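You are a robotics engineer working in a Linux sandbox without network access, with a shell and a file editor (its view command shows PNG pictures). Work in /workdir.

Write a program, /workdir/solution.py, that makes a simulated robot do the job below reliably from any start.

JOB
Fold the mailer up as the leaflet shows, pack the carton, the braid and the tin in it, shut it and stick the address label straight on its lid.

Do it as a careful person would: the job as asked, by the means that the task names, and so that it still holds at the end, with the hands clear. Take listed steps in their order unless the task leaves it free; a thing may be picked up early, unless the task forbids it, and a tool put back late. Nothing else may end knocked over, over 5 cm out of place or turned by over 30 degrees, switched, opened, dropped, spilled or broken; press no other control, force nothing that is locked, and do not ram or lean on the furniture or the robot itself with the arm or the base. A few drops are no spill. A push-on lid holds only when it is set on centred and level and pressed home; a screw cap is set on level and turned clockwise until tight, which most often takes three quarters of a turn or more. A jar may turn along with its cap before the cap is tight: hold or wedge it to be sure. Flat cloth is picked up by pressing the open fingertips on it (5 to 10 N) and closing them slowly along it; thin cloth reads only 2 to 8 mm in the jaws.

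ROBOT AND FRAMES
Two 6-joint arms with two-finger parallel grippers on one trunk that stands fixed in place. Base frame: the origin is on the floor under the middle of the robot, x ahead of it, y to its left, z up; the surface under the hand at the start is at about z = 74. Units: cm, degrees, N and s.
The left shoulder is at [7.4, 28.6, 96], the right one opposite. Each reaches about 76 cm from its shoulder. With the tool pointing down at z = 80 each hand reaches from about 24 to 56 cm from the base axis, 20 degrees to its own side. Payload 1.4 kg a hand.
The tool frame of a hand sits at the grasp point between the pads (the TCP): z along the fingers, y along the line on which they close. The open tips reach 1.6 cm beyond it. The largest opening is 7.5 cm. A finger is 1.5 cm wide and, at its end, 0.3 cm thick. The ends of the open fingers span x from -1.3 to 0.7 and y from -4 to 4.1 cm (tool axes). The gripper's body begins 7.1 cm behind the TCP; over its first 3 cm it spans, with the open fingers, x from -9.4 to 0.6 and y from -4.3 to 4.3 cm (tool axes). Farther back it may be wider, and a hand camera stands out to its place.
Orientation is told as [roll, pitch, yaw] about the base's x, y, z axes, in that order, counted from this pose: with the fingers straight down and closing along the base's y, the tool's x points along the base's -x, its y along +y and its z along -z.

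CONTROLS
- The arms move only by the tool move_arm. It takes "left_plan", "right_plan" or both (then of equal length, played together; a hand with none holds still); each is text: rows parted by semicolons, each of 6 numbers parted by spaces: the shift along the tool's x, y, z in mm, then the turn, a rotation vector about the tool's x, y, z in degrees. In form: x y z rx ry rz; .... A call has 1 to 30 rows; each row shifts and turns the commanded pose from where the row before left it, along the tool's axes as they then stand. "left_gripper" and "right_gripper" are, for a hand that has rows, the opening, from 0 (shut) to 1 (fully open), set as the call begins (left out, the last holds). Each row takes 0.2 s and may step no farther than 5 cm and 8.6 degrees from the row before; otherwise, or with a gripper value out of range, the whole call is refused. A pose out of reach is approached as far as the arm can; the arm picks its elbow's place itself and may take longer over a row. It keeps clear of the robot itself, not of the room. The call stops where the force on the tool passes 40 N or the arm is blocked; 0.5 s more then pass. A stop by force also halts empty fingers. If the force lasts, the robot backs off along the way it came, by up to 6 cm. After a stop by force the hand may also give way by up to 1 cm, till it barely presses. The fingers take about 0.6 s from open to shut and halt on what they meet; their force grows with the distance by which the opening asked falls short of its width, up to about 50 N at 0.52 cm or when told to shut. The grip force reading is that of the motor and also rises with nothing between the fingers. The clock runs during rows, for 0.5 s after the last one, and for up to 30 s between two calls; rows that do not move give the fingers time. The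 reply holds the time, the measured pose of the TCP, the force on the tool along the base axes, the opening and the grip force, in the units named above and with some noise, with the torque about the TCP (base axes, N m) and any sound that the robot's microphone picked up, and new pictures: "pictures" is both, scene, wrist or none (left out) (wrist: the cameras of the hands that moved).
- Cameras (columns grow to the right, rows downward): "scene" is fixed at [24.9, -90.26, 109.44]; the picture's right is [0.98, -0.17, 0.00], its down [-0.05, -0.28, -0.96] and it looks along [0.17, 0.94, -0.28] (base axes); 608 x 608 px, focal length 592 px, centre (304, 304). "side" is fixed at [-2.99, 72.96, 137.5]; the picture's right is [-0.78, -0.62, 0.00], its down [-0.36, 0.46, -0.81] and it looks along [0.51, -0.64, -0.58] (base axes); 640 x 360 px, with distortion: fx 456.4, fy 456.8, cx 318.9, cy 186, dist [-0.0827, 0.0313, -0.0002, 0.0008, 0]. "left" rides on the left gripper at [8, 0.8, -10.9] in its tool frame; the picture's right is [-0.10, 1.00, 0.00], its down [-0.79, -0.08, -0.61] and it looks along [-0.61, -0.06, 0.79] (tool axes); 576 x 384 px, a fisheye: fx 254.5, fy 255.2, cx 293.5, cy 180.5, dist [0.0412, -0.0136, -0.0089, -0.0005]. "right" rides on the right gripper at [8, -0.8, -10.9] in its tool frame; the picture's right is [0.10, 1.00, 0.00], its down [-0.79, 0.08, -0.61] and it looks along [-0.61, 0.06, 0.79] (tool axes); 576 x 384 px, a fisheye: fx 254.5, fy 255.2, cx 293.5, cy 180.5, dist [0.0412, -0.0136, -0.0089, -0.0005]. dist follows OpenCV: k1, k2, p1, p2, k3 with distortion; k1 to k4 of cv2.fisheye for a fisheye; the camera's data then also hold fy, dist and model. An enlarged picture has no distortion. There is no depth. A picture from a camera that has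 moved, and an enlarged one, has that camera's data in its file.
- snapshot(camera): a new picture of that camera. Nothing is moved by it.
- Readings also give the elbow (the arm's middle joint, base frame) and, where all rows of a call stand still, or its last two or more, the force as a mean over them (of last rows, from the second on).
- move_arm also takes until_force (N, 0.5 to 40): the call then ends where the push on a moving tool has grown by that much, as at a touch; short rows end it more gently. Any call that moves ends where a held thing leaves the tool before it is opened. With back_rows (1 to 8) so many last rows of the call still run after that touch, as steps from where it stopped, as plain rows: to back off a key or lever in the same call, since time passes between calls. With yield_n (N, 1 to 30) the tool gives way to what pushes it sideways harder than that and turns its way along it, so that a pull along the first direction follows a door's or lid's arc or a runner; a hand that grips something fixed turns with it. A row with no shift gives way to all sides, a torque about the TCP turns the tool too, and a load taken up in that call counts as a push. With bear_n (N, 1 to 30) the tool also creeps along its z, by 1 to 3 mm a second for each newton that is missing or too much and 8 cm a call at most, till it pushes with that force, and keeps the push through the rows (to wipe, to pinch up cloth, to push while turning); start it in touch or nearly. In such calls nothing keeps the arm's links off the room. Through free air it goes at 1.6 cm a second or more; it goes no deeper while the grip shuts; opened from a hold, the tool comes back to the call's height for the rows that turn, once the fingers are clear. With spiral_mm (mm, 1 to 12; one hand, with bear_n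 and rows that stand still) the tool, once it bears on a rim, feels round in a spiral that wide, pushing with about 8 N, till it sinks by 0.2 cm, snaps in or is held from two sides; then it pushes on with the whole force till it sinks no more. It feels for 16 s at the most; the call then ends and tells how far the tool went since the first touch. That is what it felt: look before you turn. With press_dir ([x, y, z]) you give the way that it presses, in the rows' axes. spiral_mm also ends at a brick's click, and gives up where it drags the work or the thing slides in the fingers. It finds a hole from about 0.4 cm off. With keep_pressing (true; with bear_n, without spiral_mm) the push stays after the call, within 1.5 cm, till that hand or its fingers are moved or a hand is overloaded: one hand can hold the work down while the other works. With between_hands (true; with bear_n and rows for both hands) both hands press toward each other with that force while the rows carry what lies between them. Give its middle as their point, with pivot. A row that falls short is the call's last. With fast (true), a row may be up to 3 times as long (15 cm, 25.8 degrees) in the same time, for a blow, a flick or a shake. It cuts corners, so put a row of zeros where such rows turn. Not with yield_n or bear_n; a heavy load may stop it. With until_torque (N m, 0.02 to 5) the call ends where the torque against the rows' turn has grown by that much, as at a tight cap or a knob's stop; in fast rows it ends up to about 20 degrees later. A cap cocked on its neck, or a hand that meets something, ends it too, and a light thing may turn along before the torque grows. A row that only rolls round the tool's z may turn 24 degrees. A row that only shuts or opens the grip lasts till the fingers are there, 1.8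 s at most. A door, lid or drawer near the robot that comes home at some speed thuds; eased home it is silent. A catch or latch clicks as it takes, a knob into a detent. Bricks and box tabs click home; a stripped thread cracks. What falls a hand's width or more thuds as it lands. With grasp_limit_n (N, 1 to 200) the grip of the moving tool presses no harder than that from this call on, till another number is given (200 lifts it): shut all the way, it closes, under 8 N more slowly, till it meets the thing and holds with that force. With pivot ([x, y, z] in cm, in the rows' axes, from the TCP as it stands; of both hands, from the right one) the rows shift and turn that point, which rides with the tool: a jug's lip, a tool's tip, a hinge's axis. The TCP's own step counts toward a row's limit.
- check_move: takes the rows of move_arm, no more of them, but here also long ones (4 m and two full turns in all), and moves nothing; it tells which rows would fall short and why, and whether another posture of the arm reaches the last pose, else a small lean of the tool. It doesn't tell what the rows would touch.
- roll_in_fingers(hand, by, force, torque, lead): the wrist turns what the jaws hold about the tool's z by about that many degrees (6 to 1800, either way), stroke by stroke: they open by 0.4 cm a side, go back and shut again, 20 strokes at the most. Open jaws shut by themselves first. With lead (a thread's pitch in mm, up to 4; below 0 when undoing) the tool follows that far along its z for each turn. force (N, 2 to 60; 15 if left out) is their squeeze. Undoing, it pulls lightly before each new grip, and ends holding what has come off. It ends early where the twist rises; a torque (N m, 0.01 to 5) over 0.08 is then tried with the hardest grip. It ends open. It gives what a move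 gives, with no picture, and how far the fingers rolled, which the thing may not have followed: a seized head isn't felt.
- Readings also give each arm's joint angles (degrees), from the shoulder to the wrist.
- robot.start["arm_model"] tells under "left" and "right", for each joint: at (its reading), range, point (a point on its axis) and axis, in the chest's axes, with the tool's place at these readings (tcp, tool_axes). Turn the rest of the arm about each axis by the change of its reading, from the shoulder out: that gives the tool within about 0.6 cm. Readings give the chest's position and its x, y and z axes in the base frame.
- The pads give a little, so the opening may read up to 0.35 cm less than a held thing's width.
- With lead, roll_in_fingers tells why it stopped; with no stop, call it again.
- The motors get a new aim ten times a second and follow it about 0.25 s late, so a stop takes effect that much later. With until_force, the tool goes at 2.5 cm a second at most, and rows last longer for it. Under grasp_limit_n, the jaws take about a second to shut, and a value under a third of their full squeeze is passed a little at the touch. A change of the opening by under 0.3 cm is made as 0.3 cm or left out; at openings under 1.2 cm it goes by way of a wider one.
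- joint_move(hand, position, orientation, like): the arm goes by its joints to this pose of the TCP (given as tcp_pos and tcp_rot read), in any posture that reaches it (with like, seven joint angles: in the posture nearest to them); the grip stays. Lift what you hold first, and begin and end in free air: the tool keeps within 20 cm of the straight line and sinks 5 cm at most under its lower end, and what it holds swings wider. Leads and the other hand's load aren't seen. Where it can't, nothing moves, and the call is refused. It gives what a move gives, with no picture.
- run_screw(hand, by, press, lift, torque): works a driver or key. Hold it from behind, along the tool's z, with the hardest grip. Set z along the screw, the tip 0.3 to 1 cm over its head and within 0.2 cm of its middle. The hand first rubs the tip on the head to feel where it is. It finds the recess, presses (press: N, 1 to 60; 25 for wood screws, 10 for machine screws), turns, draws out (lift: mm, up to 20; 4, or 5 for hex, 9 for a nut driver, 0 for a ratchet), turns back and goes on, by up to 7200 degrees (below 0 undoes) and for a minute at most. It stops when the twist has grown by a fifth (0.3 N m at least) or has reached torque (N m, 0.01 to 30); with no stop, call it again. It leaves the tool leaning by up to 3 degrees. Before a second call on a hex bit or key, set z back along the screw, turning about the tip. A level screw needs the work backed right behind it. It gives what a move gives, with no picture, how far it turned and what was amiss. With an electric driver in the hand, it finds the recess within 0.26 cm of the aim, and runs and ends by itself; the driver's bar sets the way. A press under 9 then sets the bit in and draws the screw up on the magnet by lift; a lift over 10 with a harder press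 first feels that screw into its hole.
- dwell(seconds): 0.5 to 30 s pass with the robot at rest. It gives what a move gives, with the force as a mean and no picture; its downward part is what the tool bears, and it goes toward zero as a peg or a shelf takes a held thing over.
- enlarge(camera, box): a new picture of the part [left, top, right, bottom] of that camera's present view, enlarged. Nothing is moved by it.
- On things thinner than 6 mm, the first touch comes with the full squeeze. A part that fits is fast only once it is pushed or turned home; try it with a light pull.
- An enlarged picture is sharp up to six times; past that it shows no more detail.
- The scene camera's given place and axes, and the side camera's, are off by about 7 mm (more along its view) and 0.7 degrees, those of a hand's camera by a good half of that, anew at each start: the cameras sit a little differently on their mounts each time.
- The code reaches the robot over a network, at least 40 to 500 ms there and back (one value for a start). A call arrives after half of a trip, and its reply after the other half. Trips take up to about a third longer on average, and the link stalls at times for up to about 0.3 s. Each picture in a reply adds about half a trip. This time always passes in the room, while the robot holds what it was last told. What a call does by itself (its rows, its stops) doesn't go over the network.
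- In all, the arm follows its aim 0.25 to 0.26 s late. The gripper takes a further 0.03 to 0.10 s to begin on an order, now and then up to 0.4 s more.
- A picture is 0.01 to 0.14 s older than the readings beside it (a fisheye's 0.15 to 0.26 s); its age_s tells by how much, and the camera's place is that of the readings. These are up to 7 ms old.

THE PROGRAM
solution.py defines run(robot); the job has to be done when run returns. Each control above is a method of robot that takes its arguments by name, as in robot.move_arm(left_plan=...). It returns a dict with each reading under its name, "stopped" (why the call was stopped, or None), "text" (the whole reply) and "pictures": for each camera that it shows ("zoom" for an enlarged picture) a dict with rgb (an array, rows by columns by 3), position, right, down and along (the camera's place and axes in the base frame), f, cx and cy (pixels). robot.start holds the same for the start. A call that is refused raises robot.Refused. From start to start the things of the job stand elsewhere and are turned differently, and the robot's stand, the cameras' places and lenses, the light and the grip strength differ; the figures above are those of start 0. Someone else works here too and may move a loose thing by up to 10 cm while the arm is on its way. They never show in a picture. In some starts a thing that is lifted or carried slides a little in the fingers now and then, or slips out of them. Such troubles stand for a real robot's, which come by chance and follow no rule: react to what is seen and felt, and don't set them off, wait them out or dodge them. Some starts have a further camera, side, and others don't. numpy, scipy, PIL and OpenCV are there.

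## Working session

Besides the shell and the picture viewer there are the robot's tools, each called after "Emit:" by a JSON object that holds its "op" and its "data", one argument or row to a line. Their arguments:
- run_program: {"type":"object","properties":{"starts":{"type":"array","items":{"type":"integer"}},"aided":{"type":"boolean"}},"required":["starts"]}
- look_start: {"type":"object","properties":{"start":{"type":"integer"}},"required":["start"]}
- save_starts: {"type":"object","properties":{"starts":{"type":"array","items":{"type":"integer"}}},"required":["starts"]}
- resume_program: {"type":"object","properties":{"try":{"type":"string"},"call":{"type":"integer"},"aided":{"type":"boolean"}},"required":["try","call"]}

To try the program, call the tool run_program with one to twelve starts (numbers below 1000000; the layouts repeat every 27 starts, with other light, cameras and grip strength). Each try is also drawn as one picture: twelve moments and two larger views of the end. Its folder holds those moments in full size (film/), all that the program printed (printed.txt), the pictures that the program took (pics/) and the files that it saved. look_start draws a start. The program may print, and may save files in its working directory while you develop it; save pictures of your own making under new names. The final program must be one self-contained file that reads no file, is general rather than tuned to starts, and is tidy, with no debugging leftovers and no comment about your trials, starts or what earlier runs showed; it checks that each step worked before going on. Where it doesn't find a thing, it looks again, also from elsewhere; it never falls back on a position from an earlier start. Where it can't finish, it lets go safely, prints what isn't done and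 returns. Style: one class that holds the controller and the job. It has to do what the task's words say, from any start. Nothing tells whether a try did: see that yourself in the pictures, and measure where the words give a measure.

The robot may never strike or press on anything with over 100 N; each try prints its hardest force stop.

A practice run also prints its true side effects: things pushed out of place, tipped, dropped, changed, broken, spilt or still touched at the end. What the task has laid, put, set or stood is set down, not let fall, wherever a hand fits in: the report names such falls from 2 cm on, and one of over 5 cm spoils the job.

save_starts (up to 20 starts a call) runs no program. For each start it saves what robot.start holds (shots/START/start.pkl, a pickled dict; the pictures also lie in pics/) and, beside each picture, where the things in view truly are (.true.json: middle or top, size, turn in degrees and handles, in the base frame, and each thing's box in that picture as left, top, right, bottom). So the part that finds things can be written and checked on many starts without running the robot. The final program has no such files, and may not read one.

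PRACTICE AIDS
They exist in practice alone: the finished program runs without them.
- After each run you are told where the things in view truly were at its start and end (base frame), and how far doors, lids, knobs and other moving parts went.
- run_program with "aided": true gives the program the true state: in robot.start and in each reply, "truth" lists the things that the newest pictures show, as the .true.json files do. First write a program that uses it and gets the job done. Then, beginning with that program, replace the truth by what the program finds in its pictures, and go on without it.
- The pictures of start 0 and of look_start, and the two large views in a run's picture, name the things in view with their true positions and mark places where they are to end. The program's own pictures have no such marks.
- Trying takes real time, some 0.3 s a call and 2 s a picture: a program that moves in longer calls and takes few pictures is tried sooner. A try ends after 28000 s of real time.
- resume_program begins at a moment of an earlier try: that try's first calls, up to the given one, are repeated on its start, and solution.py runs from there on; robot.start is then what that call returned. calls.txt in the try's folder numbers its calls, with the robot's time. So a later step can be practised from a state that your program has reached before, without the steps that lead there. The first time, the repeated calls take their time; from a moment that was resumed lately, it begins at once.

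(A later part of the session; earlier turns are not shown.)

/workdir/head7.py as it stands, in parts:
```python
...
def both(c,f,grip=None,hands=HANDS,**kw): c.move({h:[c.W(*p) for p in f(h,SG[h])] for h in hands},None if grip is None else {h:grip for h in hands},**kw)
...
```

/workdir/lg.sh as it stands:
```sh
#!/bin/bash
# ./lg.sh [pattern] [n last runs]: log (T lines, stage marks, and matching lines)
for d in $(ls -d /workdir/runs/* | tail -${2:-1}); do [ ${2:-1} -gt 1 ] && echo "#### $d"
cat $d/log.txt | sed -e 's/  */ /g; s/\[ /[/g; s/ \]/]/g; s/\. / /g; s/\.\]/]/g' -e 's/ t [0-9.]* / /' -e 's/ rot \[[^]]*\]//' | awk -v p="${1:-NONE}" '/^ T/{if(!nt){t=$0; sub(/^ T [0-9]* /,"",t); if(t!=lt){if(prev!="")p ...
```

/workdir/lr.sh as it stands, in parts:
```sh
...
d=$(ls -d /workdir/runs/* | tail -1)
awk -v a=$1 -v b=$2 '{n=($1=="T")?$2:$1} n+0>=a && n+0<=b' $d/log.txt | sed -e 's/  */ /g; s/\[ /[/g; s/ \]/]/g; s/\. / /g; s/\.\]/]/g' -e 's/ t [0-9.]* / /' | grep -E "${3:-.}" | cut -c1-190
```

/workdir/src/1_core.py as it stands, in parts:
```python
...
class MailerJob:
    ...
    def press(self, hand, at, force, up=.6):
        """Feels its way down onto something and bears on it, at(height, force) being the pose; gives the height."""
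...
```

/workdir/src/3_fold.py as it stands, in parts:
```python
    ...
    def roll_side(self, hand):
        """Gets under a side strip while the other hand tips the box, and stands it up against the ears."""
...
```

```bash
cd /workdir; ./lg.sh "NONE" 2 | grep -v "== cal\|^[0-9]* [lr] aim.*[0-9] $" | cut -c1-170
```

```text
#### /workdir/runs/073_start3
== look_around from call 0 real 0
 T 3 [[37.0, 0.9, 74.1], -111.0, 0]
== square_up from call 11 real 14
== goal [39 1 -90] [0]
 T 17 [[37.9, 1.4, 74.2], -94.0, 0]
 T 24 [[38.8, 1.1, 74.2], -89.0, 0]
== job.crease_back_ear('right') from call 38 real 69
== press l 19 up 0.05 felt 21 in 8
 T 55 rbe=172.0 [[38.7, 0.9, 74.2], -89.0, 0]
 T 58 rbe=91.5 [[38.7, 0.9, 74.2], -89.0, 0]
== loc 0.72 [38.86 0.95 -88.58] {'right back ear': 86}
== agree 0.92
== job.crease_back_ear('left') from call 60 real 115
== press r 19 up 0.24 felt 21 in 9
 T 78 lbe=172.0 rbe=91.5 [[38.7, 1.0, 74.2], -89.0, 0]
 T 81 lbe=91.9 rbe=91.5 [[38.7, 1.0, 74.2], -89.0, 0]
== loc 0.59 [38.9 0.68 -88.64] {'left back ear': 84}
== agree 0.89
== stand_front_wall from call 83 real 159
== press l 19 up 0.12 felt 22 in 8
== press l 19 up 0.26 felt 20 in 9
 T 114 fw=145.7 lbe=91.9 lfe=-25.1 rbe=91.4 rfe=-25.1 [[38.5, 0.9, 74.1], -88.0, 0]
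 T 117 fw=86.9 lbe=91.9 lfe=-11.7 rbe=91.4 rfe=-11.7 [[38.5, 0.9, 74.2], -88.0, 0]
== loc 0.70 [38.65 0.52 -88.78] {'front': 86}
== agree 0.92
== job.crease_front_ear('left') from call 121 real 260
 T 132 fw=86.7 lbe=91.8 lfe=96.3 rbe=91.4 rfe=-11.7 [[38.6, 0.9, 74.2], -89.0, 0]
== loc 0.87 [38.75 0.94 -89.34] {'front': 86, 'left front ear': 98}
== agree 0.95
== job.crease_front_ear('right') from call 134 real 304
 T 145 fw=86.8 lbe=91.8 lfe=96.3 rbe=91.4 rfe=94.6 [[38.6, 0.9, 74.2], -88.0, 0]
== loc 0.81 [38.75 0.64 -88.46] {'front': 87, 'right front ear': 92}
== agree 0.96
== raise_back_wall from call 147 real 348
 T 153 bw=34.1 lbe=89.8 lfe=96.3 rbe=91.3 rfe=94.6 [[38.7, 0.9, 74.1], -88.0, 0]
 T 159 bw=70.2 lbe=89.6 lfe=96.3 rbe=89.6 rfe=94.5 [[38.8, 0.8, 74.1], -88.0, 0]
 T 165 bw=87.1 lbe=89.2 lfe=96.3 rbe=89.5 rfe=94.5 [[38.9, 0.9, 74.2], -88.0, 0]
 T 168 bw=87.7 fw=86.7 lbe=89.3 lfe=96.3 [[38.9, 0.9, 74.1], -88.0, 0]
== loc 0.96 [39.08 0.78 -88.27] {'lid': 2}
== agree 0.95
== job.roll_side('right') from call 169 real 417
 T 174 bw=88.3 fw=86.7 lbe=91.5 lfe=96.2 riw=9.8 row=33.7 rwt=10.6 [[39.2, 1.8, 74.2], -88.0, 0]
 T 178 lbe=92.2 lfe=96.2 rbe=91.2 rfe=94.5 riw=12.3 row=90.4 rwt=31.8 [[39.2, 1.7, 74.1], -89.0, 0]
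== loc 0.79 [39.2 1.83 -88.79] {'lid': 2}
== job.lock_side('right') from call 179 real 452
 T 182 bw=88.7 fw=86.7 lbe=91.7 lfe=96.2 rbe=92.1 rfe=93.9 riw=43.4 row=90.3 rwt=98.9 [[39.2, 1.7, 74.1], -89.0, 0]
 T 185 lbe=91.9 lfe=96.2 rbe=89.6 rfe=89.6 riw=109.8 row=90.0 rwt=70.2 [[39.2, 1.7, 74.2], -89.0, 0]
== press r 14 up 0.78 felt 16 in 5
 T 193 lbe=91.9 lfe=96.2 rbe=89.6 rfe=89.6 riw=104.4 row=90.0 rwt=75.8 [[39.2, 1.7, 74.1], -89.0, 0]
194 r aim [9 1.76 2.42] err [-0.11 -0.13 -0.33] F [-1 2 10] g 2.34 0.0 click
== press r 16 up 0.32 felt 19 in 9
 T 207 lbe=91.9 lfe=96.2 rbe=89.4 rfe=89.4 riw=92.4 row=89.6 rwt=87.0 [[39.2, 1.7, 74.1], -89.0, 0]
== change_hands from call 209 real 539
 T 215 bw=88.4 fw=88.5 rbe=89.5 rfe=89.5 riw=92.6 row=90.0 rwt=87.8 [[39.2, 1.7, 74.1], -89.0, 0]
== loc 0.96 [39.4 1.52 -89.08] {'lid': 1}
== agree 0.97
== goal [38.5 -2.5 -90] [0]
 T 217 bw=88.4 fw=88.5 rbe=89.4 rfe=89.4 riw=92.6 row=89.7 rwt=87.8 [[38.9, -1.2, 74.6], -90.0, 2]
== loc 0.58 [39.14 -1.61 -90.6] {'lid': 4}
== agree 0.82
== job.roll_side('left') from call 218 real 569
 T 223 fw=88.5 liw=8.9 low=33.4 lwt=9.7 rbe=89.5 rfe=89.5 riw=92.2 row=90.0 rwt=88.2 [[38.7, -1.6, 74.5], -90.0, 2]
 T 227 lfe=96.2 liw=10.6 low=90.4 lwt=46.3 rbe=89.5 rfe=89.5 riw=92.4 row=89.7 rwt=88.0 [[38.7, -1.7, 74.3], -90.0, 1]
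== loc 0.79 [38.9 -2.3 -90.39] {'lid': 2}
== job.lock_side('left') from call 228 real 602
 T 231 lbe=91.8 lfe=94.6 liw=44.2 low=90.3 lwt=99.0 rbe=89.4 rfe=89.4 riw=92.1 row=89.6 rwt=88.3 [[38.7, -1.7, 74.2], -90.0, 1]
 T 235 lbe=89.5 lfe=89.5 liw=109.6 low=90.0 lwt=70.5 rbe=89.4 rfe=89.4 riw=92.1 row=89.6 rwt=88.3 [[38.8, -1.8, 74.2], -89.0, 0]
== press l 14 up 0.90 felt 17 in 3
 T 241 lbe=89.8 lfe=89.8 liw=109.0 low=90.3 lwt=71.1 rbe=89.4 rfe=89.4 riw=91.9 row=89.6 rwt=88.5 [[38.7, -1.8, 74.1], -89.0, 0]
242 l aim [-9 1.76 2.54] err [0.06 -0.19 -0.54] F [2 -0 11] g 2.34 0.1 click
== press l 16 up 0.39 felt 19 in 8
 T 254 lbe=89.4 lfe=89.4 liw=92.6 low=89.6 lwt=86.9 rbe=89.4 rfe=89.4 riw=91.2 row=89.6 rwt=89.2 [[38.8, -1.8, 74.1], -89.0, 0]
== set_box_aside from call 256 real 689
 T 262 lwt=86.9 rbe=89.5 rfe=89.5 riw=90.1 row=89.6 rwt=89.3 [[40.0, -1.5, 74.1], -94.0, 0]
== loc 0.92 [40.1 -1.58 -94.32] {'lid': 1}
== agree 0.97
== pack from call 264 real 708
 T 266 lbe=89.5 lfe=89.5 liw=92.5 low=89.6 lwt=86.9 [[40.0, -1.5, 74.1], -94.0, 0]
== good carton [27.4 -35.05 -85] 0.58
 T 268 fw=89.2 lbe=89.5 lfe=89.5 liw=92.5 low=89.6 lwt=86.9 [[40.0, -1.5, 74.1], -94.0, 0]
== good carton [28.65 -33.45 -170.65] 0.51
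 T 270 lbe=89.5 lfe=89.5 liw=92.5 low=89.6 lwt=86.9 rfe=89.5 row=89.6 [[40.0, -1.5, 74.1], -94.0, 0]
== good carton [28.9 -33.55 -172.5] 0.73
 T 275 lfe=89.5 lwt=86.9 rbe=89.5 rfe=89.5 riw=90.1 row=89.6 rwt=89.3 [[40.0, -1.5, 74.1], -94.0, 0]
== loc 0.77 [40.09 -1.64 -94.42] {}
== agree 0.97
 T 283 bw=89.2 fw=89.2 lwt=86.9 rfe=89.5 riw=90.1 rwt=89.3 [[40.0, -1.5, 74.1], -94.0, 0]
== inside carton [-3.01 0.13] 1.9219129683994254 0.91
 T 286 lbe=89.5 lfe=89.5 liw=92.5 low=89.6 lwt=86.9 [[40.0, -1.5, 74.1], -94.0, 0]
== good braid [36.9 -32.75 -178.75] 0.85
 T 288 lbe=89.5 lfe=89.5 liw=92.5 low=89.6 lwt=86.9 row=89.6 rwt=89.3 [[40.0, -1.5, 74.1], -94.0, 0]
== good braid [36.95 -32.45 -178.8] 0.91
 T 290 lbe=89.5 lfe=89.5 liw=92.5 low=89.6 lwt=86.9 rfe=89.5 row=89.6 rwt=89.3 [[40.0, -1.5, 74.1], -94.0, 0]
== good braid [37 -32.7 -178.15] 0.89
 T 295 lfe=89.5 lwt=86.9 rbe=89.5 rfe=89.5 riw=90.1 row=89.6 rwt=89.3 [[40.0, -1.5, 74.1], -94.0, 0]
== loc 0.79 [40.09 -1.63 -94.34] {}
== agree 0.97
 T 303 bw=89.3 fw=89.3 liw=92.5 lwt=86.9 riw=90.1 rwt=89.3 [[39.8, -1.8, 74.1], -93.0, 0]
== inside braid [3.35 0.41] 4.335090466199247 0.65
 T 306 lbe=89.5 lfe=89.5 liw=92.5 low=89.6 lwt=86.9 [[39.8, -1.8, 74.1], -93.0, 0]
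== good tin [45.2 -32.15 0] 0.89
 T 308 lbe=89.5 lfe=89.5 liw=92.5 low=89.6 lwt=86.9 rbe=89.5 rwt=89.3 [[39.8, -1.8, 74.1], -93.0, 0]
== good tin [45.05 -31.9 0] 0.91
 T 310 lbe=89.5 lfe=89.5 liw=92.5 low=89.6 lwt=86.9 rbe=89.5 row=89.6 [[39.8, -1.8, 74.1], -93.0, 0]
== good tin [45.35 -31.9 0] 0.65
 T 315 lfe=89.5 lwt=86.9 rbe=89.5 rfe=89.5 riw=90.1 row=89.6 rwt=89.3 [[39.8, -1.8, 74.1], -93.0, 0]
== loc 0.76 [39.97 -1.99 -93.17] {}
== agree 0.96
 T 323 bw=89.3 fw=89.3 lwt=86.9 rfe=89.5 riw=90.1 rwt=89.3 [[39.8, -1.8, 74.1], -93.0, 0]
== inside tin [-3.03 0.66] 93.17373978878047 0.9
== crease_wings from call 325 real 827
 T 326 lfe=89.5 low=89.6 lwt=86.9 rbe=89.5 rfe=89.5 riw=90.1 row=89.6 rwt=89.3 [[39.8, -1.8, 74.1], -93.0, 0]
== loc 0.86 [40.07 -2.04 -93.31] {'lid': 0}
== agree 0.97
 T 336 lbe=89.5 lwt=86.9 rbe=89.5 riw=90.1 rlW=172.0 row=89.6 rwt=89.3 [[39.7, -1.8, 74.2], -94.0, 0]
 T 342 lbe=89.5 liw=92.6 llW=172.0 lwt=86.9 l=-0.8 rbe=89.5 riw=90.2 rlW=172.0 rwt=89.3 [[39.9, -1.9, 74.2], -94.0, 0]
== shut_lid from call 344 real 916
 T 350 bw=90.9 fw=89.3 lbe=89.5 lfe=89.5 liw=92.6 llW=172.0 low=89.6 lwt=86.8 l=59.2 tf=108.5 [[40.4, -1.7, 74.1], -86.0, 0]
== tuck 110
== press r 20 up -0.45 felt 23 in 6
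 T 364 lfe=89.5 liw=92.6 llW=103.1 low=89.6 lwt=86.8 rfe=89.5 riw=90.2 rlW=103.0 row=89.6 rwt=89.3 [[39.9, -1.8, 74.1], -87.0, 0]
== loc 0.70 [40.1 -1.89 -86.44] {}
== agree 0.95
== lid 91
== stick_label from call 366 real 991
 T 369 fw=89.3 l=91.5 rbe=89.5 rfe=89.5 riw=90.2 rlW=103.0 row=89.6 rwt=89.3 tf=88.2 [[39.9, -1.8, 74.1], -87.0, 0]
== label [35.67 46.36 -120.33] 0.9583333333333334
== label [35.77 46.45 -120.34] 0.9583333333333334
== plan (np.float64(1.4387160980009344), -15, 45, 1, array([40.5, -2 , -108]))
 T 378 fw=89.3 l=91.5 rbe=89.9 rfe=90.0 riw=90.2 rlW=102.9 row=89.6 rwt=89.2 tf=88.2 [[40.2, -2.0, 74.1], -107.0, 0]
== label [35.71 46.31 -120.55] 0.8541666666666666
== label [35.69 46.42 -120.67] 1.0
== loc 0.99 [40.36 -2.18 -107.38] {}
== agree 0.96
 T 390 bw=91.0 fw=89.3 l=91.5 rbe=89.9 rfe=90.0 riw=90.2 rlW=102.9 row=89.6 rwt=89.2 tf=88.2 [[40.2, -2.0, 74.1], -107.0, 0]
== held [-0.46 -0.43 0.98]
== press r 9 up 0.03 felt 13 in 6
 T 410 bw=91.0 fw=89.3 lbe=89.6 lfe=89.9 liw=92.6 llW=103.1 low=89.6 lwt=86.8 l=91.5 tf=88.1 [[40.1, -2.0, 74.1], -107.0, 0]
== stuck [40.33 -4.11 -106.52] 0.9846153846153847
== end at call 412 real 1154
#### /workdir/runs/073_start8
== look_around from call 0 real 0
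 T 3 [[45.6, -2.4, 74.1], -133.0, 0]
== square_up from call 11 real 16
== goal [39 -3 -90] [0]
 T 17 [[39.7, -4.2, 74.2], -100.0, 0]
 T 24 [[38.4, -3.7, 74.2], -91.0, 0]
== job.crease_back_ear('right') from call 38 real 81
== press l 19 up -0.00 felt 23 in 8
 T 55 rbe=172.0 [[38.4, -3.7, 74.2], -90.0, 0]
 T 58 rbe=92.9 [[38.4, -3.7, 74.2], -90.0, 0]
== loc 0.69 [38.06 -3.32 -90.24] {'right back ear': 86}
== agree 0.93
== job.crease_back_ear('left') from call 60 real 129
== press r 19 up -0.03 felt 23 in 7
 T 76 lbe=172.0 rbe=92.8 [[38.3, -3.6, 74.2], -91.0, 0]
 T 79 lbe=93.1 rbe=92.8 [[38.3, -3.6, 74.1], -91.0, 0]
== loc 0.62 [38.06 -3.5 -90.32] {'left back ear': 88}
== agree 0.91
== stand_front_wall from call 81 real 176
== press l 19 up -0.05 felt 23 in 7
== press l 19 up 0.06 felt 21 in 8
 T 110 fw=148.4 lbe=93.0 lfe=-33.4 rbe=92.8 rfe=-33.4 [[38.0, -3.7, 74.1], -90.0, 0]
 T 113 fw=88.6 lbe=93.0 lfe=-17.0 rbe=92.8 rfe=-17.0 [[38.0, -3.7, 74.2], -90.0, 0]
== loc 0.64 [37.6 -3.67 -90.03] {'front': 88}
== agree 0.92
== job.crease_front_ear('left') from call 117 real 283
 T 128 fw=86.5 lbe=93.0 lfe=94.9 rbe=92.7 rfe=-16.9 [[38.0, -3.8, 74.2], -91.0, 0]
== loc 0.90 [37.63 -3.48 -90.54] {'front': 86, 'left front ear': 91}
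== agree 0.93
== job.crease_front_ear('right') from call 130 real 327
 T 141 fw=85.9 lbe=93.0 lfe=94.9 rbe=92.7 rfe=95.1 [[38.2, -3.7, 74.2], -90.0, 0]
== loc 0.85 [37.72 -3.78 -89.72] {'front': 86, 'right front ear': 102}
== agree 0.96
== raise_back_wall from call 143 real 373
 T 149 bw=35.5 lbe=90.2 lfe=94.9 rbe=92.7 rfe=95.1 [[38.2, -3.8, 74.1], -90.0, 0]
 T 155 bw=70.8 lbe=89.7 lfe=94.9 rbe=87.8 rfe=95.0 [[38.3, -4.0, 74.2], -91.0, 0]
 T 161 bw=87.5 lbe=90.3 lfe=94.8 rbe=87.8 rfe=95.0 [[38.3, -3.9, 74.1], -91.0, 0]
 T 164 bw=88.2 fw=85.9 lbe=90.3 lfe=94.8 [[38.3, -3.9, 74.2], -91.0, 0]
== loc 0.98 [38.17 -3.71 -90.41] {'lid': 3}
== agree 0.94
== job.roll_side('right') from call 165 real 445
 T 170 bw=88.7 fw=85.9 lbe=89.9 lfe=94.8 riw=9.2 row=35.2 rwt=9.9 [[38.7, -3.2, 74.2], -88.0, 0]
 T 174 lbe=90.7 lfe=94.8 rbe=93.8 rfe=95.0 riw=11.8 row=90.4 rwt=37.2 [[38.7, -3.4, 74.1], -89.0, 0]
== loc 0.69 [38.49 -2.83 -88.91] {'lid': 3}
== job.lock_side('right') from call 175 real 481
 T 178 fw=86.1 lbe=90.3 lfe=94.8 rbe=92.8 rfe=92.7 riw=46.1 row=89.8 rwt=97.6 [[38.7, -3.4, 74.1], -89.0, 0]
 T 181 lbe=90.4 lfe=94.8 rbe=89.5 rfe=89.5 riw=107.4 row=90.0 rwt=72.7 [[38.7, -3.3, 74.1], -89.0, 0]
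182 r aim [9 1.76 2.64] err [0.16 -0.04 -0.18] F [-1 1 -2] g 1.75 0.0 click
== press r 14 up 0.68 felt 17 in 3
 T 187 lbe=90.4 lfe=94.8 rbe=89.9 rfe=89.9 riw=89.5 row=90.3 rwt=90.9 [[38.7, -3.3, 74.1], -89.0, 0]
== press r 16 up 0.53 felt 18 in 6
 T 198 lbe=90.5 lfe=94.8 rbe=89.4 rfe=89.4 riw=88.6 row=89.6 rwt=90.9 [[38.8, -3.3, 74.1], -89.0, 0]
== change_hands from call 200 real 567
 T 206 bw=88.9 fw=88.6 rbe=89.5 rfe=89.5 riw=89.4 row=89.9 rwt=91.0 [[38.8, -3.4, 74.2], -89.0, 0]
== loc 0.83 [38.61 -3.27 -89.17] {'lid': 2}
== agree 0.97
== goal [38.5 0 -80] [0.03]
 T 208 bw=88.9 fw=88.6 rbe=89.5 rfe=89.5 riw=89.4 row=89.9 rwt=91.0 [[39.0, -0.2, 74.2], -80.0, 0]
== loc 0.86 [39.01 0.14 -80.14] {'lid': 2}
== agree 0.97
== job.roll_side('left') from call 209 real 602
 T 214 bw=88.9 fw=88.7 liw=9.0 lwt=9.8 rbe=89.9 rfe=89.9 riw=88.0 row=90.3 rwt=92.4 [[39.1, -0.9, 74.1], -81.0, 0]
 T 218 lfe=94.8 liw=11.7 low=90.4 lwt=43.1 rbe=89.9 rfe=89.9 riw=87.9 row=90.3 rwt=92.5 [[39.1, -0.7, 74.1], -80.0, 0]
== loc 0.71 [38.92 -0.84 -79.73] {'lid': 2}
== job.lock_side('left') from call 219 real 639
 T 222 lbe=90.8 lfe=94.2 liw=43.6 low=90.3 lwt=99.2 rbe=89.9 rfe=89.9 riw=87.7 row=90.3 rwt=92.7 [[39.1, -0.7, 74.1], -80.0, 0]
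 T 225 lbe=89.7 lfe=89.7 liw=110.5 low=90.2 lwt=69.6 rbe=89.8 rfe=89.8 riw=87.7 row=90.3 rwt=92.7 [[39.1, -0.7, 74.1], -80.0, 0]
== press l 14 up 0.89 felt 13 in 4
 T 232 lbe=89.8 lfe=89.8 liw=109.9 low=90.3 lwt=70.2 rbe=89.9 rfe=89.9 riw=87.6 row=90.3 rwt=92.8 [[39.1, -0.7, 74.1], -80.0, 0]
== press l 16 up 0.63 felt 18 in 8
 T 245 lbe=89.5 lfe=89.5 liw=107.6 low=89.8 lwt=70.6 rbe=89.9 rfe=89.9 riw=87.5 row=90.3 rwt=92.9 [[39.1, -0.7, 74.1], -80.0, 0]
== press l 22 up 0.39 felt 26 in 7
 T 253 lbe=89.5 lfe=89.5 liw=106.8 low=89.8 lwt=70.9 rbe=89.8 rfe=89.8 riw=87.4 row=90.3 rwt=93.0 [[39.1, -0.7, 74.1], -80.0, 0]
257 l aim [-8.8 -0 7.6] err [-0.21 0.14 0.03] F [0 -3 16] g 0.0 0.0 stopped in row 9 (left hand): the force on the tool passed i 
 T 265 lbe=89.5 lfe=89.5 liw=106.5 low=89.7 lwt=70.3 rbe=89.9 rfe=89.9 riw=87.0 row=90.3 rwt=93.4 [[39.3, -0.6, 74.1], -80.0, 0]
 T 268 lbe=89.5 lfe=89.5 liw=97.6 low=89.7 lwt=74.6 rbe=89.9 rfe=89.9 riw=87.0 row=90.3 rwt=93.5 [[39.3, -0.6, 74.1], -80.0, 0]
== press l 16 up 1.13 felt 19 in 6
 T 278 lbe=90.2 lfe=90.2 liw=72.6 low=51.2 lwt=45.9 rbe=89.9 rfe=89.9 riw=86.9 row=90.3 rwt=93.5 [[39.3, -0.6, 74.1], -80.0, 0]
== press l 22 up 1.20 felt 24 in 9
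 T 288 lbe=91.9 lfe=91.9 liw=72.2 low=50.4 lwt=46.6 rbe=89.9 rfe=89.9 riw=86.8 row=90.3 rwt=93.6 [[39.3, -0.6, 74.1], -80.0, 0]
293 l aim [-8.8 -0 8.16] err [-0.47 -0.32 -0.7] F [-1 -2 16] g 0.0 0.0 stopped in row 9 (left hand): the force on the tool passed i 
 T 301 lbe=90.0 lfe=90.0 liw=79.5 low=87.1 lwt=63.7 rbe=89.8 rfe=89.8 riw=86.5 row=90.3 rwt=93.9 [[39.4, -0.5, 74.1], -81.0, 0]
 T 304 lbe=91.0 lfe=91.0 liw=109.6 low=90.4 lwt=68.9 rbe=89.8 rfe=89.9 riw=86.4 row=90.3 rwt=94.0 [[39.4, -0.5, 74.1], -81.0, 0]
== press l 14 up 1.25 felt 16 in 3
 T 310 lbe=89.5 lfe=89.5 liw=107.3 low=90.0 lwt=72.9 rbe=89.8 rfe=89.8 riw=86.4 row=90.3 rwt=94.0 [[39.4, -0.5, 74.1], -81.0, 0]
315 l aim [-8.8 -0 8.21] err [-0.31 -0.68 -0.56] F [1 1 5] g 0.0 16.8 click
== press l 16 up 1.03 felt 20 in 5
 T 320 lbe=89.4 lfe=89.4 liw=92.2 low=89.6 lwt=87.2 rbe=89.8 rfe=89.8 riw=86.3 row=90.3 rwt=94.1 [[39.4, -0.5, 74.1], -81.0, 0]
== set_box_aside from call 322 real 983
 T 328 lfe=89.5 low=89.6 lwt=87.3 rbe=89.5 rfe=89.5 riw=86.5 row=89.6 rwt=92.9 [[40.7, -8.5, 74.1], -94.0, 0]
== loc 0.86 [40.45 -8.37 -93.72] {'lid': 0}
== agree 0.96
== pack from call 330 real 1010
 T 332 lbe=89.5 lfe=89.5 liw=92.1 low=89.6 lwt=87.3 [[40.7, -8.5, 74.1], -94.0, 0]
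== good carton [42.9 -42.95 -178.75] 0.89
== good carton [43.1 -43.25 -178.1] 0.9
== good carton [43 -43.3 -178.75] 0.81
 T 341 lfe=89.5 low=89.6 lwt=87.3 rbe=89.5 rfe=89.5 riw=86.5 row=89.6 rwt=92.9 [[40.7, -8.5, 74.1], -94.0, 0]
== loc 0.64 [40.41 -8.36 -93.89] {}
== agree 0.95
 T 349 bw=89.2 fw=89.2 lwt=87.3 rfe=89.5 riw=86.5 rwt=92.9 [[40.7, -8.5, 74.1], -94.0, 0]
== inside carton [-2.69 -0.5] 1.3882245412604703 0.91
 T 352 lbe=89.5 lfe=89.5 liw=92.1 low=89.6 lwt=87.3 [[40.7, -8.5, 74.1], -94.0, 0]
== good braid [51.4 -43.2 -182.5] 0.77
== good braid [51.3 -42.85 -185] 0.89
== good braid [51.35 -43.05 -183.75] 0.86
 T 361 lfe=89.5 low=89.6 lwt=87.3 rbe=89.5 rfe=89.5 riw=86.5 row=89.6 rwt=92.9 [[40.7, -8.5, 74.1], -94.0, 0]
== loc 0.67 [40.44 -8.33 -93.82] {}
== agree 0.97
 T 369 bw=89.2 fw=89.2 liw=92.1 lwt=87.3 riw=86.5 rwt=92.9 [[40.5, -8.8, 74.1], -93.0, 0]
== inside braid [3.38 0.08] 1.9157437487834983 0.78
 T 372 lbe=89.5 lfe=89.5 liw=92.1 low=89.6 lwt=87.3 [[40.5, -8.8, 74.1], -93.0, 0]
== good tin [59.45 -43.3 0] 0.89
== good tin [59.4 -42.9 0] 0.92
== good tin [59.25 -42.85 0] 0.72
 T 381 lfe=89.5 low=89.6 lwt=87.3 rbe=89.5 rfe=89.5 riw=86.5 row=89.6 rwt=92.9 [[40.5, -8.8, 74.1], -93.0, 0]
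== loc 0.67 [40.3 -8.63 -92.47] {}
== agree 0.97
 T 389 bw=89.3 fw=89.2 liw=92.1 lwt=87.3 riw=86.5 rwt=92.9 [[40.5, -8.8, 74.1], -93.0, 0]
== inside tin [-3.06 0.42] 92.46623371014682 0.9
== crease_wings from call 391 real 1142
 T 392 lfe=89.5 low=89.6 lwt=87.3 rbe=89.5 rfe=89.5 riw=86.5 row=89.6 rwt=92.9 [[40.5, -8.8, 74.1], -93.0, 0]
== loc 0.84 [40.35 -8.77 -92.39] {'lid': 0}
== agree 0.96
 T 402 lbe=89.5 liw=92.1 low=89.6 lwt=87.3 l=-1.9 rbe=89.5 rlW=172.0 rwt=92.9 [[40.2, -8.8, 74.2], -93.0, 0]
 T 408 lbe=89.5 liw=92.1 llW=172.0 low=89.6 lwt=87.3 l=-1.9 rbe=89.5 rlW=172.0 rwt=92.8 [[40.6, -8.8, 74.2], -93.0, 1]
== shut_lid from call 410 real 1230
 T 416 bw=91.0 fw=89.3 lbe=89.5 lfe=89.5 liw=92.2 llW=172.0 low=89.6 lwt=87.2 l=59.2 tf=108.6 [[40.2, -8.4, 74.1], -87.0, 0]
== tuck 110
== press r 20 up 0.06 felt 22 in 6
 T 430 lfe=89.5 liw=92.2 llW=103.2 low=89.6 lwt=87.2 rfe=89.5 riw=86.7 rlW=103.0 row=89.6 rwt=92.8 [[38.2, -8.2, 74.1], -91.0, 0]
== loc 0.66 [37.75 -8.03 -90.32] {}
== agree 0.95
== lid 87
== stick_label from call 432 real 1307
 T 435 fw=89.3 l=91.5 rbe=89.5 rfe=89.5 riw=86.7 rlW=103.0 row=89.6 rwt=92.8 tf=88.1 [[38.2, -8.2, 74.1], -91.0, 0]
== label [44.01 27.74 -68.98] 0.9662921348314607
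== label [44.06 27.68 -68.8] 0.78125
== plan (np.float64(-0.5), 0, 45, -1, array([37.75, -8.03, -90.32]))
== loc 0.98 [38.03 -8.09 -90.43] {}
== agree 0.95
 T 447 bw=91.0 fw=89.3 l=91.5 rbe=89.5 rfe=89.5 riw=86.7 rlW=103.0 row=89.6 rwt=92.8 tf=88.1 [[38.2, -8.2, 74.1], -91.0, 0]
== held [0.18 -2.47 0.98]
== press r 9 up 0.00 felt 12 in 8
 T 469 bw=91.0 fw=89.3 lbe=89.5 lfe=89.5 liw=92.2 llW=103.1 low=89.6 lwt=87.2 l=91.5 tf=88.1 [[38.1, -8.2, 74.1], -90.0, 0]
== stuck [38.22 -10.74 -89.28] 0.918918918918919
== end at call 471 real 1442
```

View /workdir/runs/073_start3/film.png

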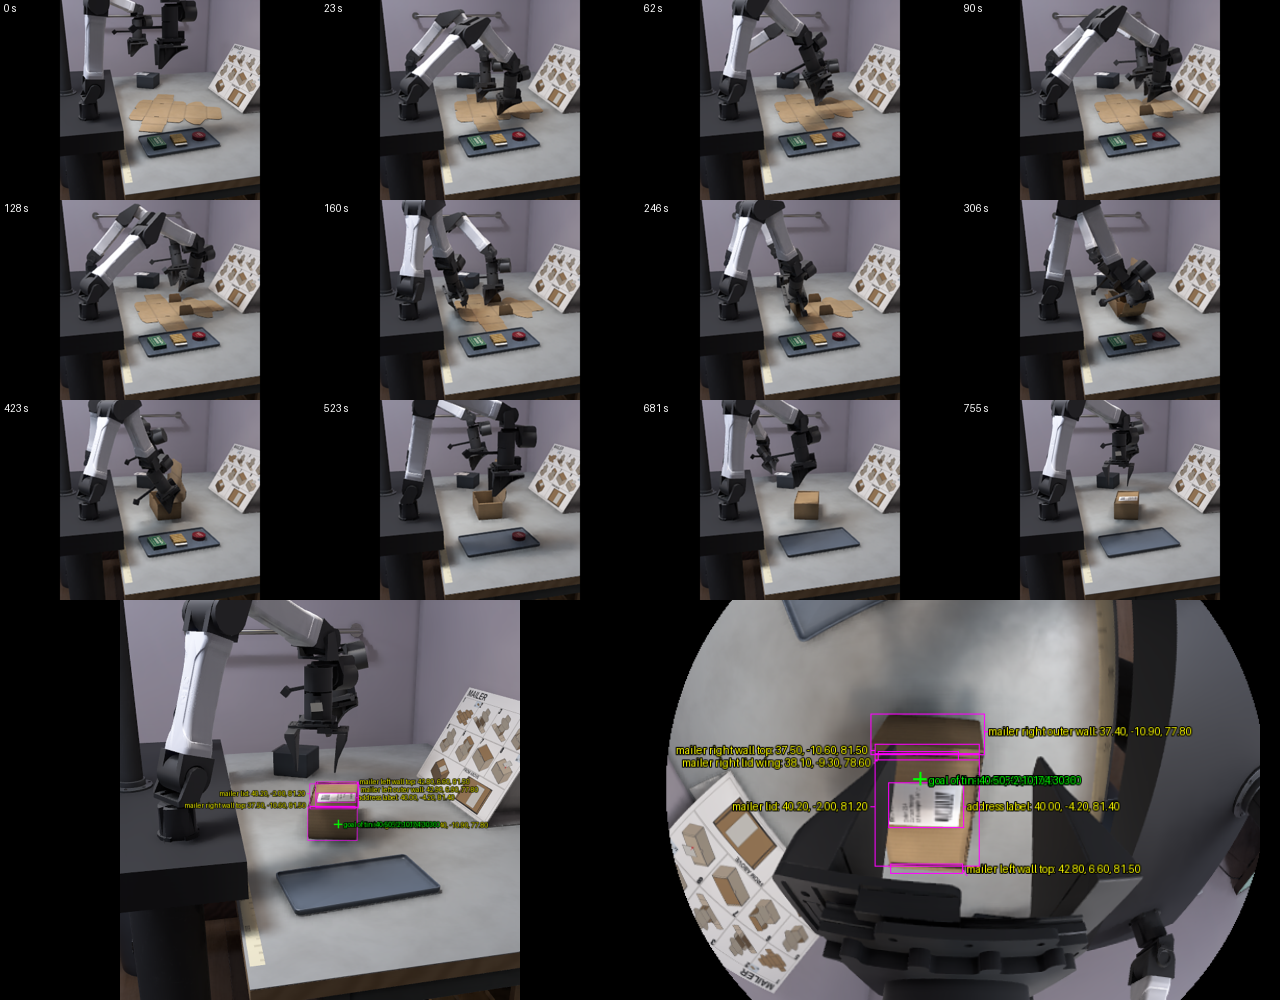

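```bash
cd /workdir
cp -r src src_073; cat runs/073_start3/printed.txt | head; sed -n '/lock_side(.left/,/set_box_aside/p' runs/073_start8/log.txt | sed -e 's/  */ /g; s/ t [0-9.]* / /; s/ rot \[[^]]*\]//' | grep -v "^ T" | cut -c1-120 | head -42
```

```text
== job.lock_side('left') from call 219 real 639
220 l aim [-7.26 0.4 6.85] err [0.13 0.25 0.08] F [-4. -1. 1.] g 5.35 0.1 
220 r aim [7.66 0.03 3. ] err [ 0.46 -0.25 -0.35] F [ 1. -2. 19.] g 0.88 56.5 
221 l aim [-7. 0.4 1.6] err [0.15 0.17 0.33] F [-2. -0. 3.] g 5.35 0.5 
223 l aim [-8.1 0.4 1.5] err [0.01 0.17 0. ] F [2. 3. 1.] g 2.9 7.4 
224 l aim [-8.8 0.4 1.5] err [-0.24 0.16 -0. ] F [ 2. -0. 4.] g 0.88 34.1 
226 l aim [-9. 1.76 2.64] err [-0.09 -0.22 -0. ] F [ 3. 2. -2.] g 1.75 0.1 
227 l aim [-9. 1.76 2.24] err [-0.03 -0.09 0.11] F [-0. -0. 2.] g 1.75 0.1 
228 l aim [-9. 1.76 1.94] err [-0.07 -0.03 0.29] F [-2. -4. 12.] g 1.78 0.9 
229 l aim [-9. 1.76 2.23] err [-0.16 -0.05 -0.11] F [-2. -3. 24.] g 1.78 1.2 
230 l aim [-9. 1.76 2.53] err [-0.17 -0.08 -0.33] F [-1. -1. 13.] g 1.75 0.0 
== press l 14 up 0.89 felt 13 in 4
231 l aim [-9. 1.76 2.53] err [-0.22 -0.05 -0.34] F [-2. -1. 15.] g 0.88 37.9 
233 l aim [-9. 1.76 2.53] err [ 0.15 -0.08 -0.34] F [ 0. -1. 13.] g 2.34 0.1 
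234 l aim [-9. 1.76 2.53] err [-0.01 -0.15 -0.12] F [ 4. 1. -3.] g 2.34 0.0 
235 l aim [-9. 0.26 11.03] err [-0.13 -0.31 -0.22] F [-1. 1. -3.] g 2.97 0.1 
236 l aim [-8.8 -0. 8.81] err [-0.1 -0.05 -0.06] F [-3. -3. 1.] g 0.0 17.8 
237 l aim [-8.8 -0. 8.21] err [-0.05 -0.04 0.03] F [0. 0. 1.] g 0.0 18.5 
238 l aim [-8.8 -0. 7.91] err [ 0.01 -0.1 0.02] F [1. 0. 2.] g 0.0 18.4 
239 l aim [-8.8 -0. 7.61] err [-0.09 -0.02 0.17] F [3. 2. 6.] g 0.0 18.1 
240 l aim [-8.8 -0. 7.31] err [-0.17 0.02 0.38] F [ 1. -1. 12.] g 0.0 17.9 
241 l aim [-8.8 -0. 7.6] err [-0.4 -0.29 -0.4 ] F [ 1. -2. 26.] g 0.0 18.0 
242 l aim [-8.8 -0. 7.87] err [-0.28 -0.16 -0.46] F [ 1. -2. 24.] g 0.0 18.3 
243 l aim [-8.8 -0. 8.1] err [-0.25 -0.12 -0.6 ] F [ 4. -0. 21.] g 0.0 18.0 
244 l aim [-8.8 -0. 8.24] err [-0.2 -0.11 -0.7 ] F [ 0. -2. 18.] g 0.0 17.9 
== press l 16 up 0.63 felt 18 in 8
246 l aim [-8.8 -0. 8.24] err [ 0.01 -0.03 -0.16] F [-1. -1. -1.] g 0.0 18.2 
247 l aim [-8.8 -0. 7.94] err [-0.06 -0.07 0.03] F [-3. -2. 0.] g 0.0 18.5 
248 l aim [-8.8 -0. 7.64] err [-0.07 -0.01 0.13] F [-1. -0. 4.] g 0.0 18.4 
249 l aim [-8.8 -0. 7.34] err [-0.1 -0.02 0.36] F [ 2. 1. 11.] g 0.0 17.8 
250 l aim [-8.8 -0. 7.59] err [-0.47 -0.36 -0.7 ] F [ 0. -3. 31.] g 0.0 17.6 
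251 l aim [-8.8 -0. 7.85] err [-0.46 -0.35 -0.86] F [ 3. -1. 27.] g 0.0 18.4 
252 l aim [-8.8 -0. 8. ] err [-0.42 -0.32 -0.88] F [ 1. -2. 26.] g 0.0 17.7 
== press l 22 up 0.39 felt 26 in 7
254 l aim [-8.8 -0. 8. ] err [-0.13 0.06 -0.15] F [-1. -1. -1.] g 0.0 18.0 
255 l aim [-8.8 -0. 7.7] err [-0.11 0.02 0.08] F [ 2. -0. 3.] g 0.0 17.9 
256 l aim [-8.8 -0. 7.4] err [-0.12 0.01 0.34] F [4. 1. 9.] g 0.0 18.1 
257 l aim [-8.8 -0. 7.6] err [-0.21 0.14 0.03] F [ 0. -3. 16.] g 0.0 0.0 stopped in row 9 (left hand): the force on the 
258 r aim [7.66 0.03 3. ] err [ 0.41 -0.21 -0.38] F [ 1. 1. 18.] g 0.88 56.4 
259 l aim [-9.02 0.19 7.64] err [ 0.02 0.01 -0. ] F [-0. -2. 16.] g 0.0 0.0 
260 l aim [-9.02 -1.31 16.14] err [-0.26 -0.4 -0.82] F [-0. 0. -3.] g 3.01 0.2 
261 l aim [-16.21 0.4 6.95] err [-0.13 -0.65 -0.59] F [-1. 0. 2.] g 5.39 0.0 
```

```bash
cd /workdir; for f in runs/061_start2 runs/073_start3 runs/073_start8; do echo $f; grep -E -A1 "aim \[ ?-?(8.8 +0.4 +1.5|9. +1.76).*g (0\.[0-9]*|1\.[0-6][0-9]*|2\.[0-9]*) " $f/log.txt | sed -e 's/  */ /g; s/ t [0-9.]* / /; s/ rot \[[^]]*\]//; s/ aim \[[^]]*\]//; s/[lr][bf]e=[0-9.]* //g; s/\[\[.*//' | grep -v "^--" | grep -v "g 2.9\|g 3\." | cut -c1-100; done
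```

```text
runs/061_start2
153 r err [-0.34 0.26 0.22] F [-3. 1. 2.] g 0.9 36.7 
 T 154 bw=85.8 riw=109.4 row=89.9 rwt=70.7 
157 r err [-0.29 -0.19 -0.17] F [-2. -3. 12.] g 0.9 31.8 
 T 158 bw=85.8 riw=105.2 row=89.8 rwt=75.0 
159 r err [-0.41 -0.22 -0.21] F [-3. -2. 13.] g 2.38 0.1 
160 r err [-0.23 -0.16 -0.05] F [ 3. -3. 1.] g 2.38 0.1 
190 l err [0.58 0.32 0.13] F [5. 3. 5.] g 0.9 36.9 
 T 191 fw=86.5 liw=109.8 low=89.9 lwt=70.3 riw=94.1 row=90.1 rwt=86.3 
194 l err [0.65 0.36 0.32] F [ 3. -2. 24.] g 0.96 33.8 
 T 195 fw=90.8 liw=110.7 low=90.2 lwt=69.3 riw=94.0 row=90.0 rwt=86.4 
196 l err [0.29 0.3 0.17] F [-3. -3. 21.] g 2.35 0.7 
197 l err [0.36 0.4 0.26] F [-3. -3. 9.] g 2.38 1.9 
runs/073_start3
184 r err [0.11 0.33 0.22] F [ 4. -4. 3.] g 0.86 35.6 
 T 185 riw=109.8 row=90.0 rwt=70.2 
192 r err [ 0.05 0. -0.24] F [-2. -0. 14.] g 0.86 34.6 
 T 193 riw=104.4 row=90.0 rwt=75.8 
194 r err [-0.11 -0.13 -0.33] F [-1. 2. 10.] g 2.34 0.0 click
195 r err [-0.19 -0.02 -0.03] F [-2. 2. -3.] g 2.37 0.1 
234 l err [-0.06 0.26 0.11] F [-3. -3. 3.] g 0.86 36.5 
 T 235 liw=109.6 low=90.0 lwt=70.5 riw=92.1 row=89.6 rwt=88.3 
240 l err [-0.04 -0.15 -0.45] F [-1. -3. 14.] g 0.86 40.2 
 T 241 liw=109.0 low=90.3 lwt=71.1 riw=91.9 row=89.6 rwt=88.5 
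242 l err [ 0.06 -0.19 -0.54] F [ 2. -0. 11.] g 2.34 0.1 click
243 l err [ 0.21 -0.05 -0.15] F [ 0. -0. -3.] g 2.37 0.1 
runs/073_start8
180 r err [0.06 0.27 0.15] F [ 1. -3. 2.] g 0.88 33.1 
 T 181 riw=107.4 row=90.0 rwt=72.7 
186 r err [-0.07 -0.01 -0.28] F [ 3. -3. 17.] g 0.91 27.4 
 T 187 riw=89.5 row=90.3 rwt=90.9 
188 r err [-0.36 0.02 -0.25] F [-2. -1. 15.] g 2.38 0.1 
189 r err [-0.08 0.04 -0.14] F [-1. -1. 3.] g 2.42 0.1 
224 l err [-0.24 0.16 -0. ] F [ 2. -0. 4.] g 0.88 34.1 
 T 225 liw=110.5 low=90.2 lwt=69.6 riw=87.7 row=90.3 rwt=92.7 
231 l err [-0.22 -0.05 -0.34] F [-2. -1. 15.] g 0.88 37.9 
 T 232 liw=109.9 low=90.3 lwt=70.2 riw=87.6 row=90.3 rwt=92.8 
233 l err [ 0.15 -0.08 -0.34] F [ 0. -1. 13.] g 2.34 0.1 
234 l err [-0.01 -0.15 -0.12] F [ 4. 1. -3.] g 2.34 0.0 
303 l err [-0.21 -0.7 -0.48] F [-4. -1. 7.] g 1.23 21.2 
 T 304 liw=109.6 low=90.4 lwt=68.9 riw=86.4 row=90.3 rwt=94.0 
309 l err [-0.35 -1.1 -1.34] F [-1. -1. 18.] g 0.88 35.9 
 T 310 liw=107.3 low=90.0 lwt=72.9 riw=86.4 row=90.3 rwt=94.0 
311 l err [ 0.1 -1.06 -1.33] F [ 3. 0. 14.] g 2.34 0.2 
312 l err [-0.1 -0.97 -0.96] F [ 1. 1. -4.] g 2.38 0.1 
```

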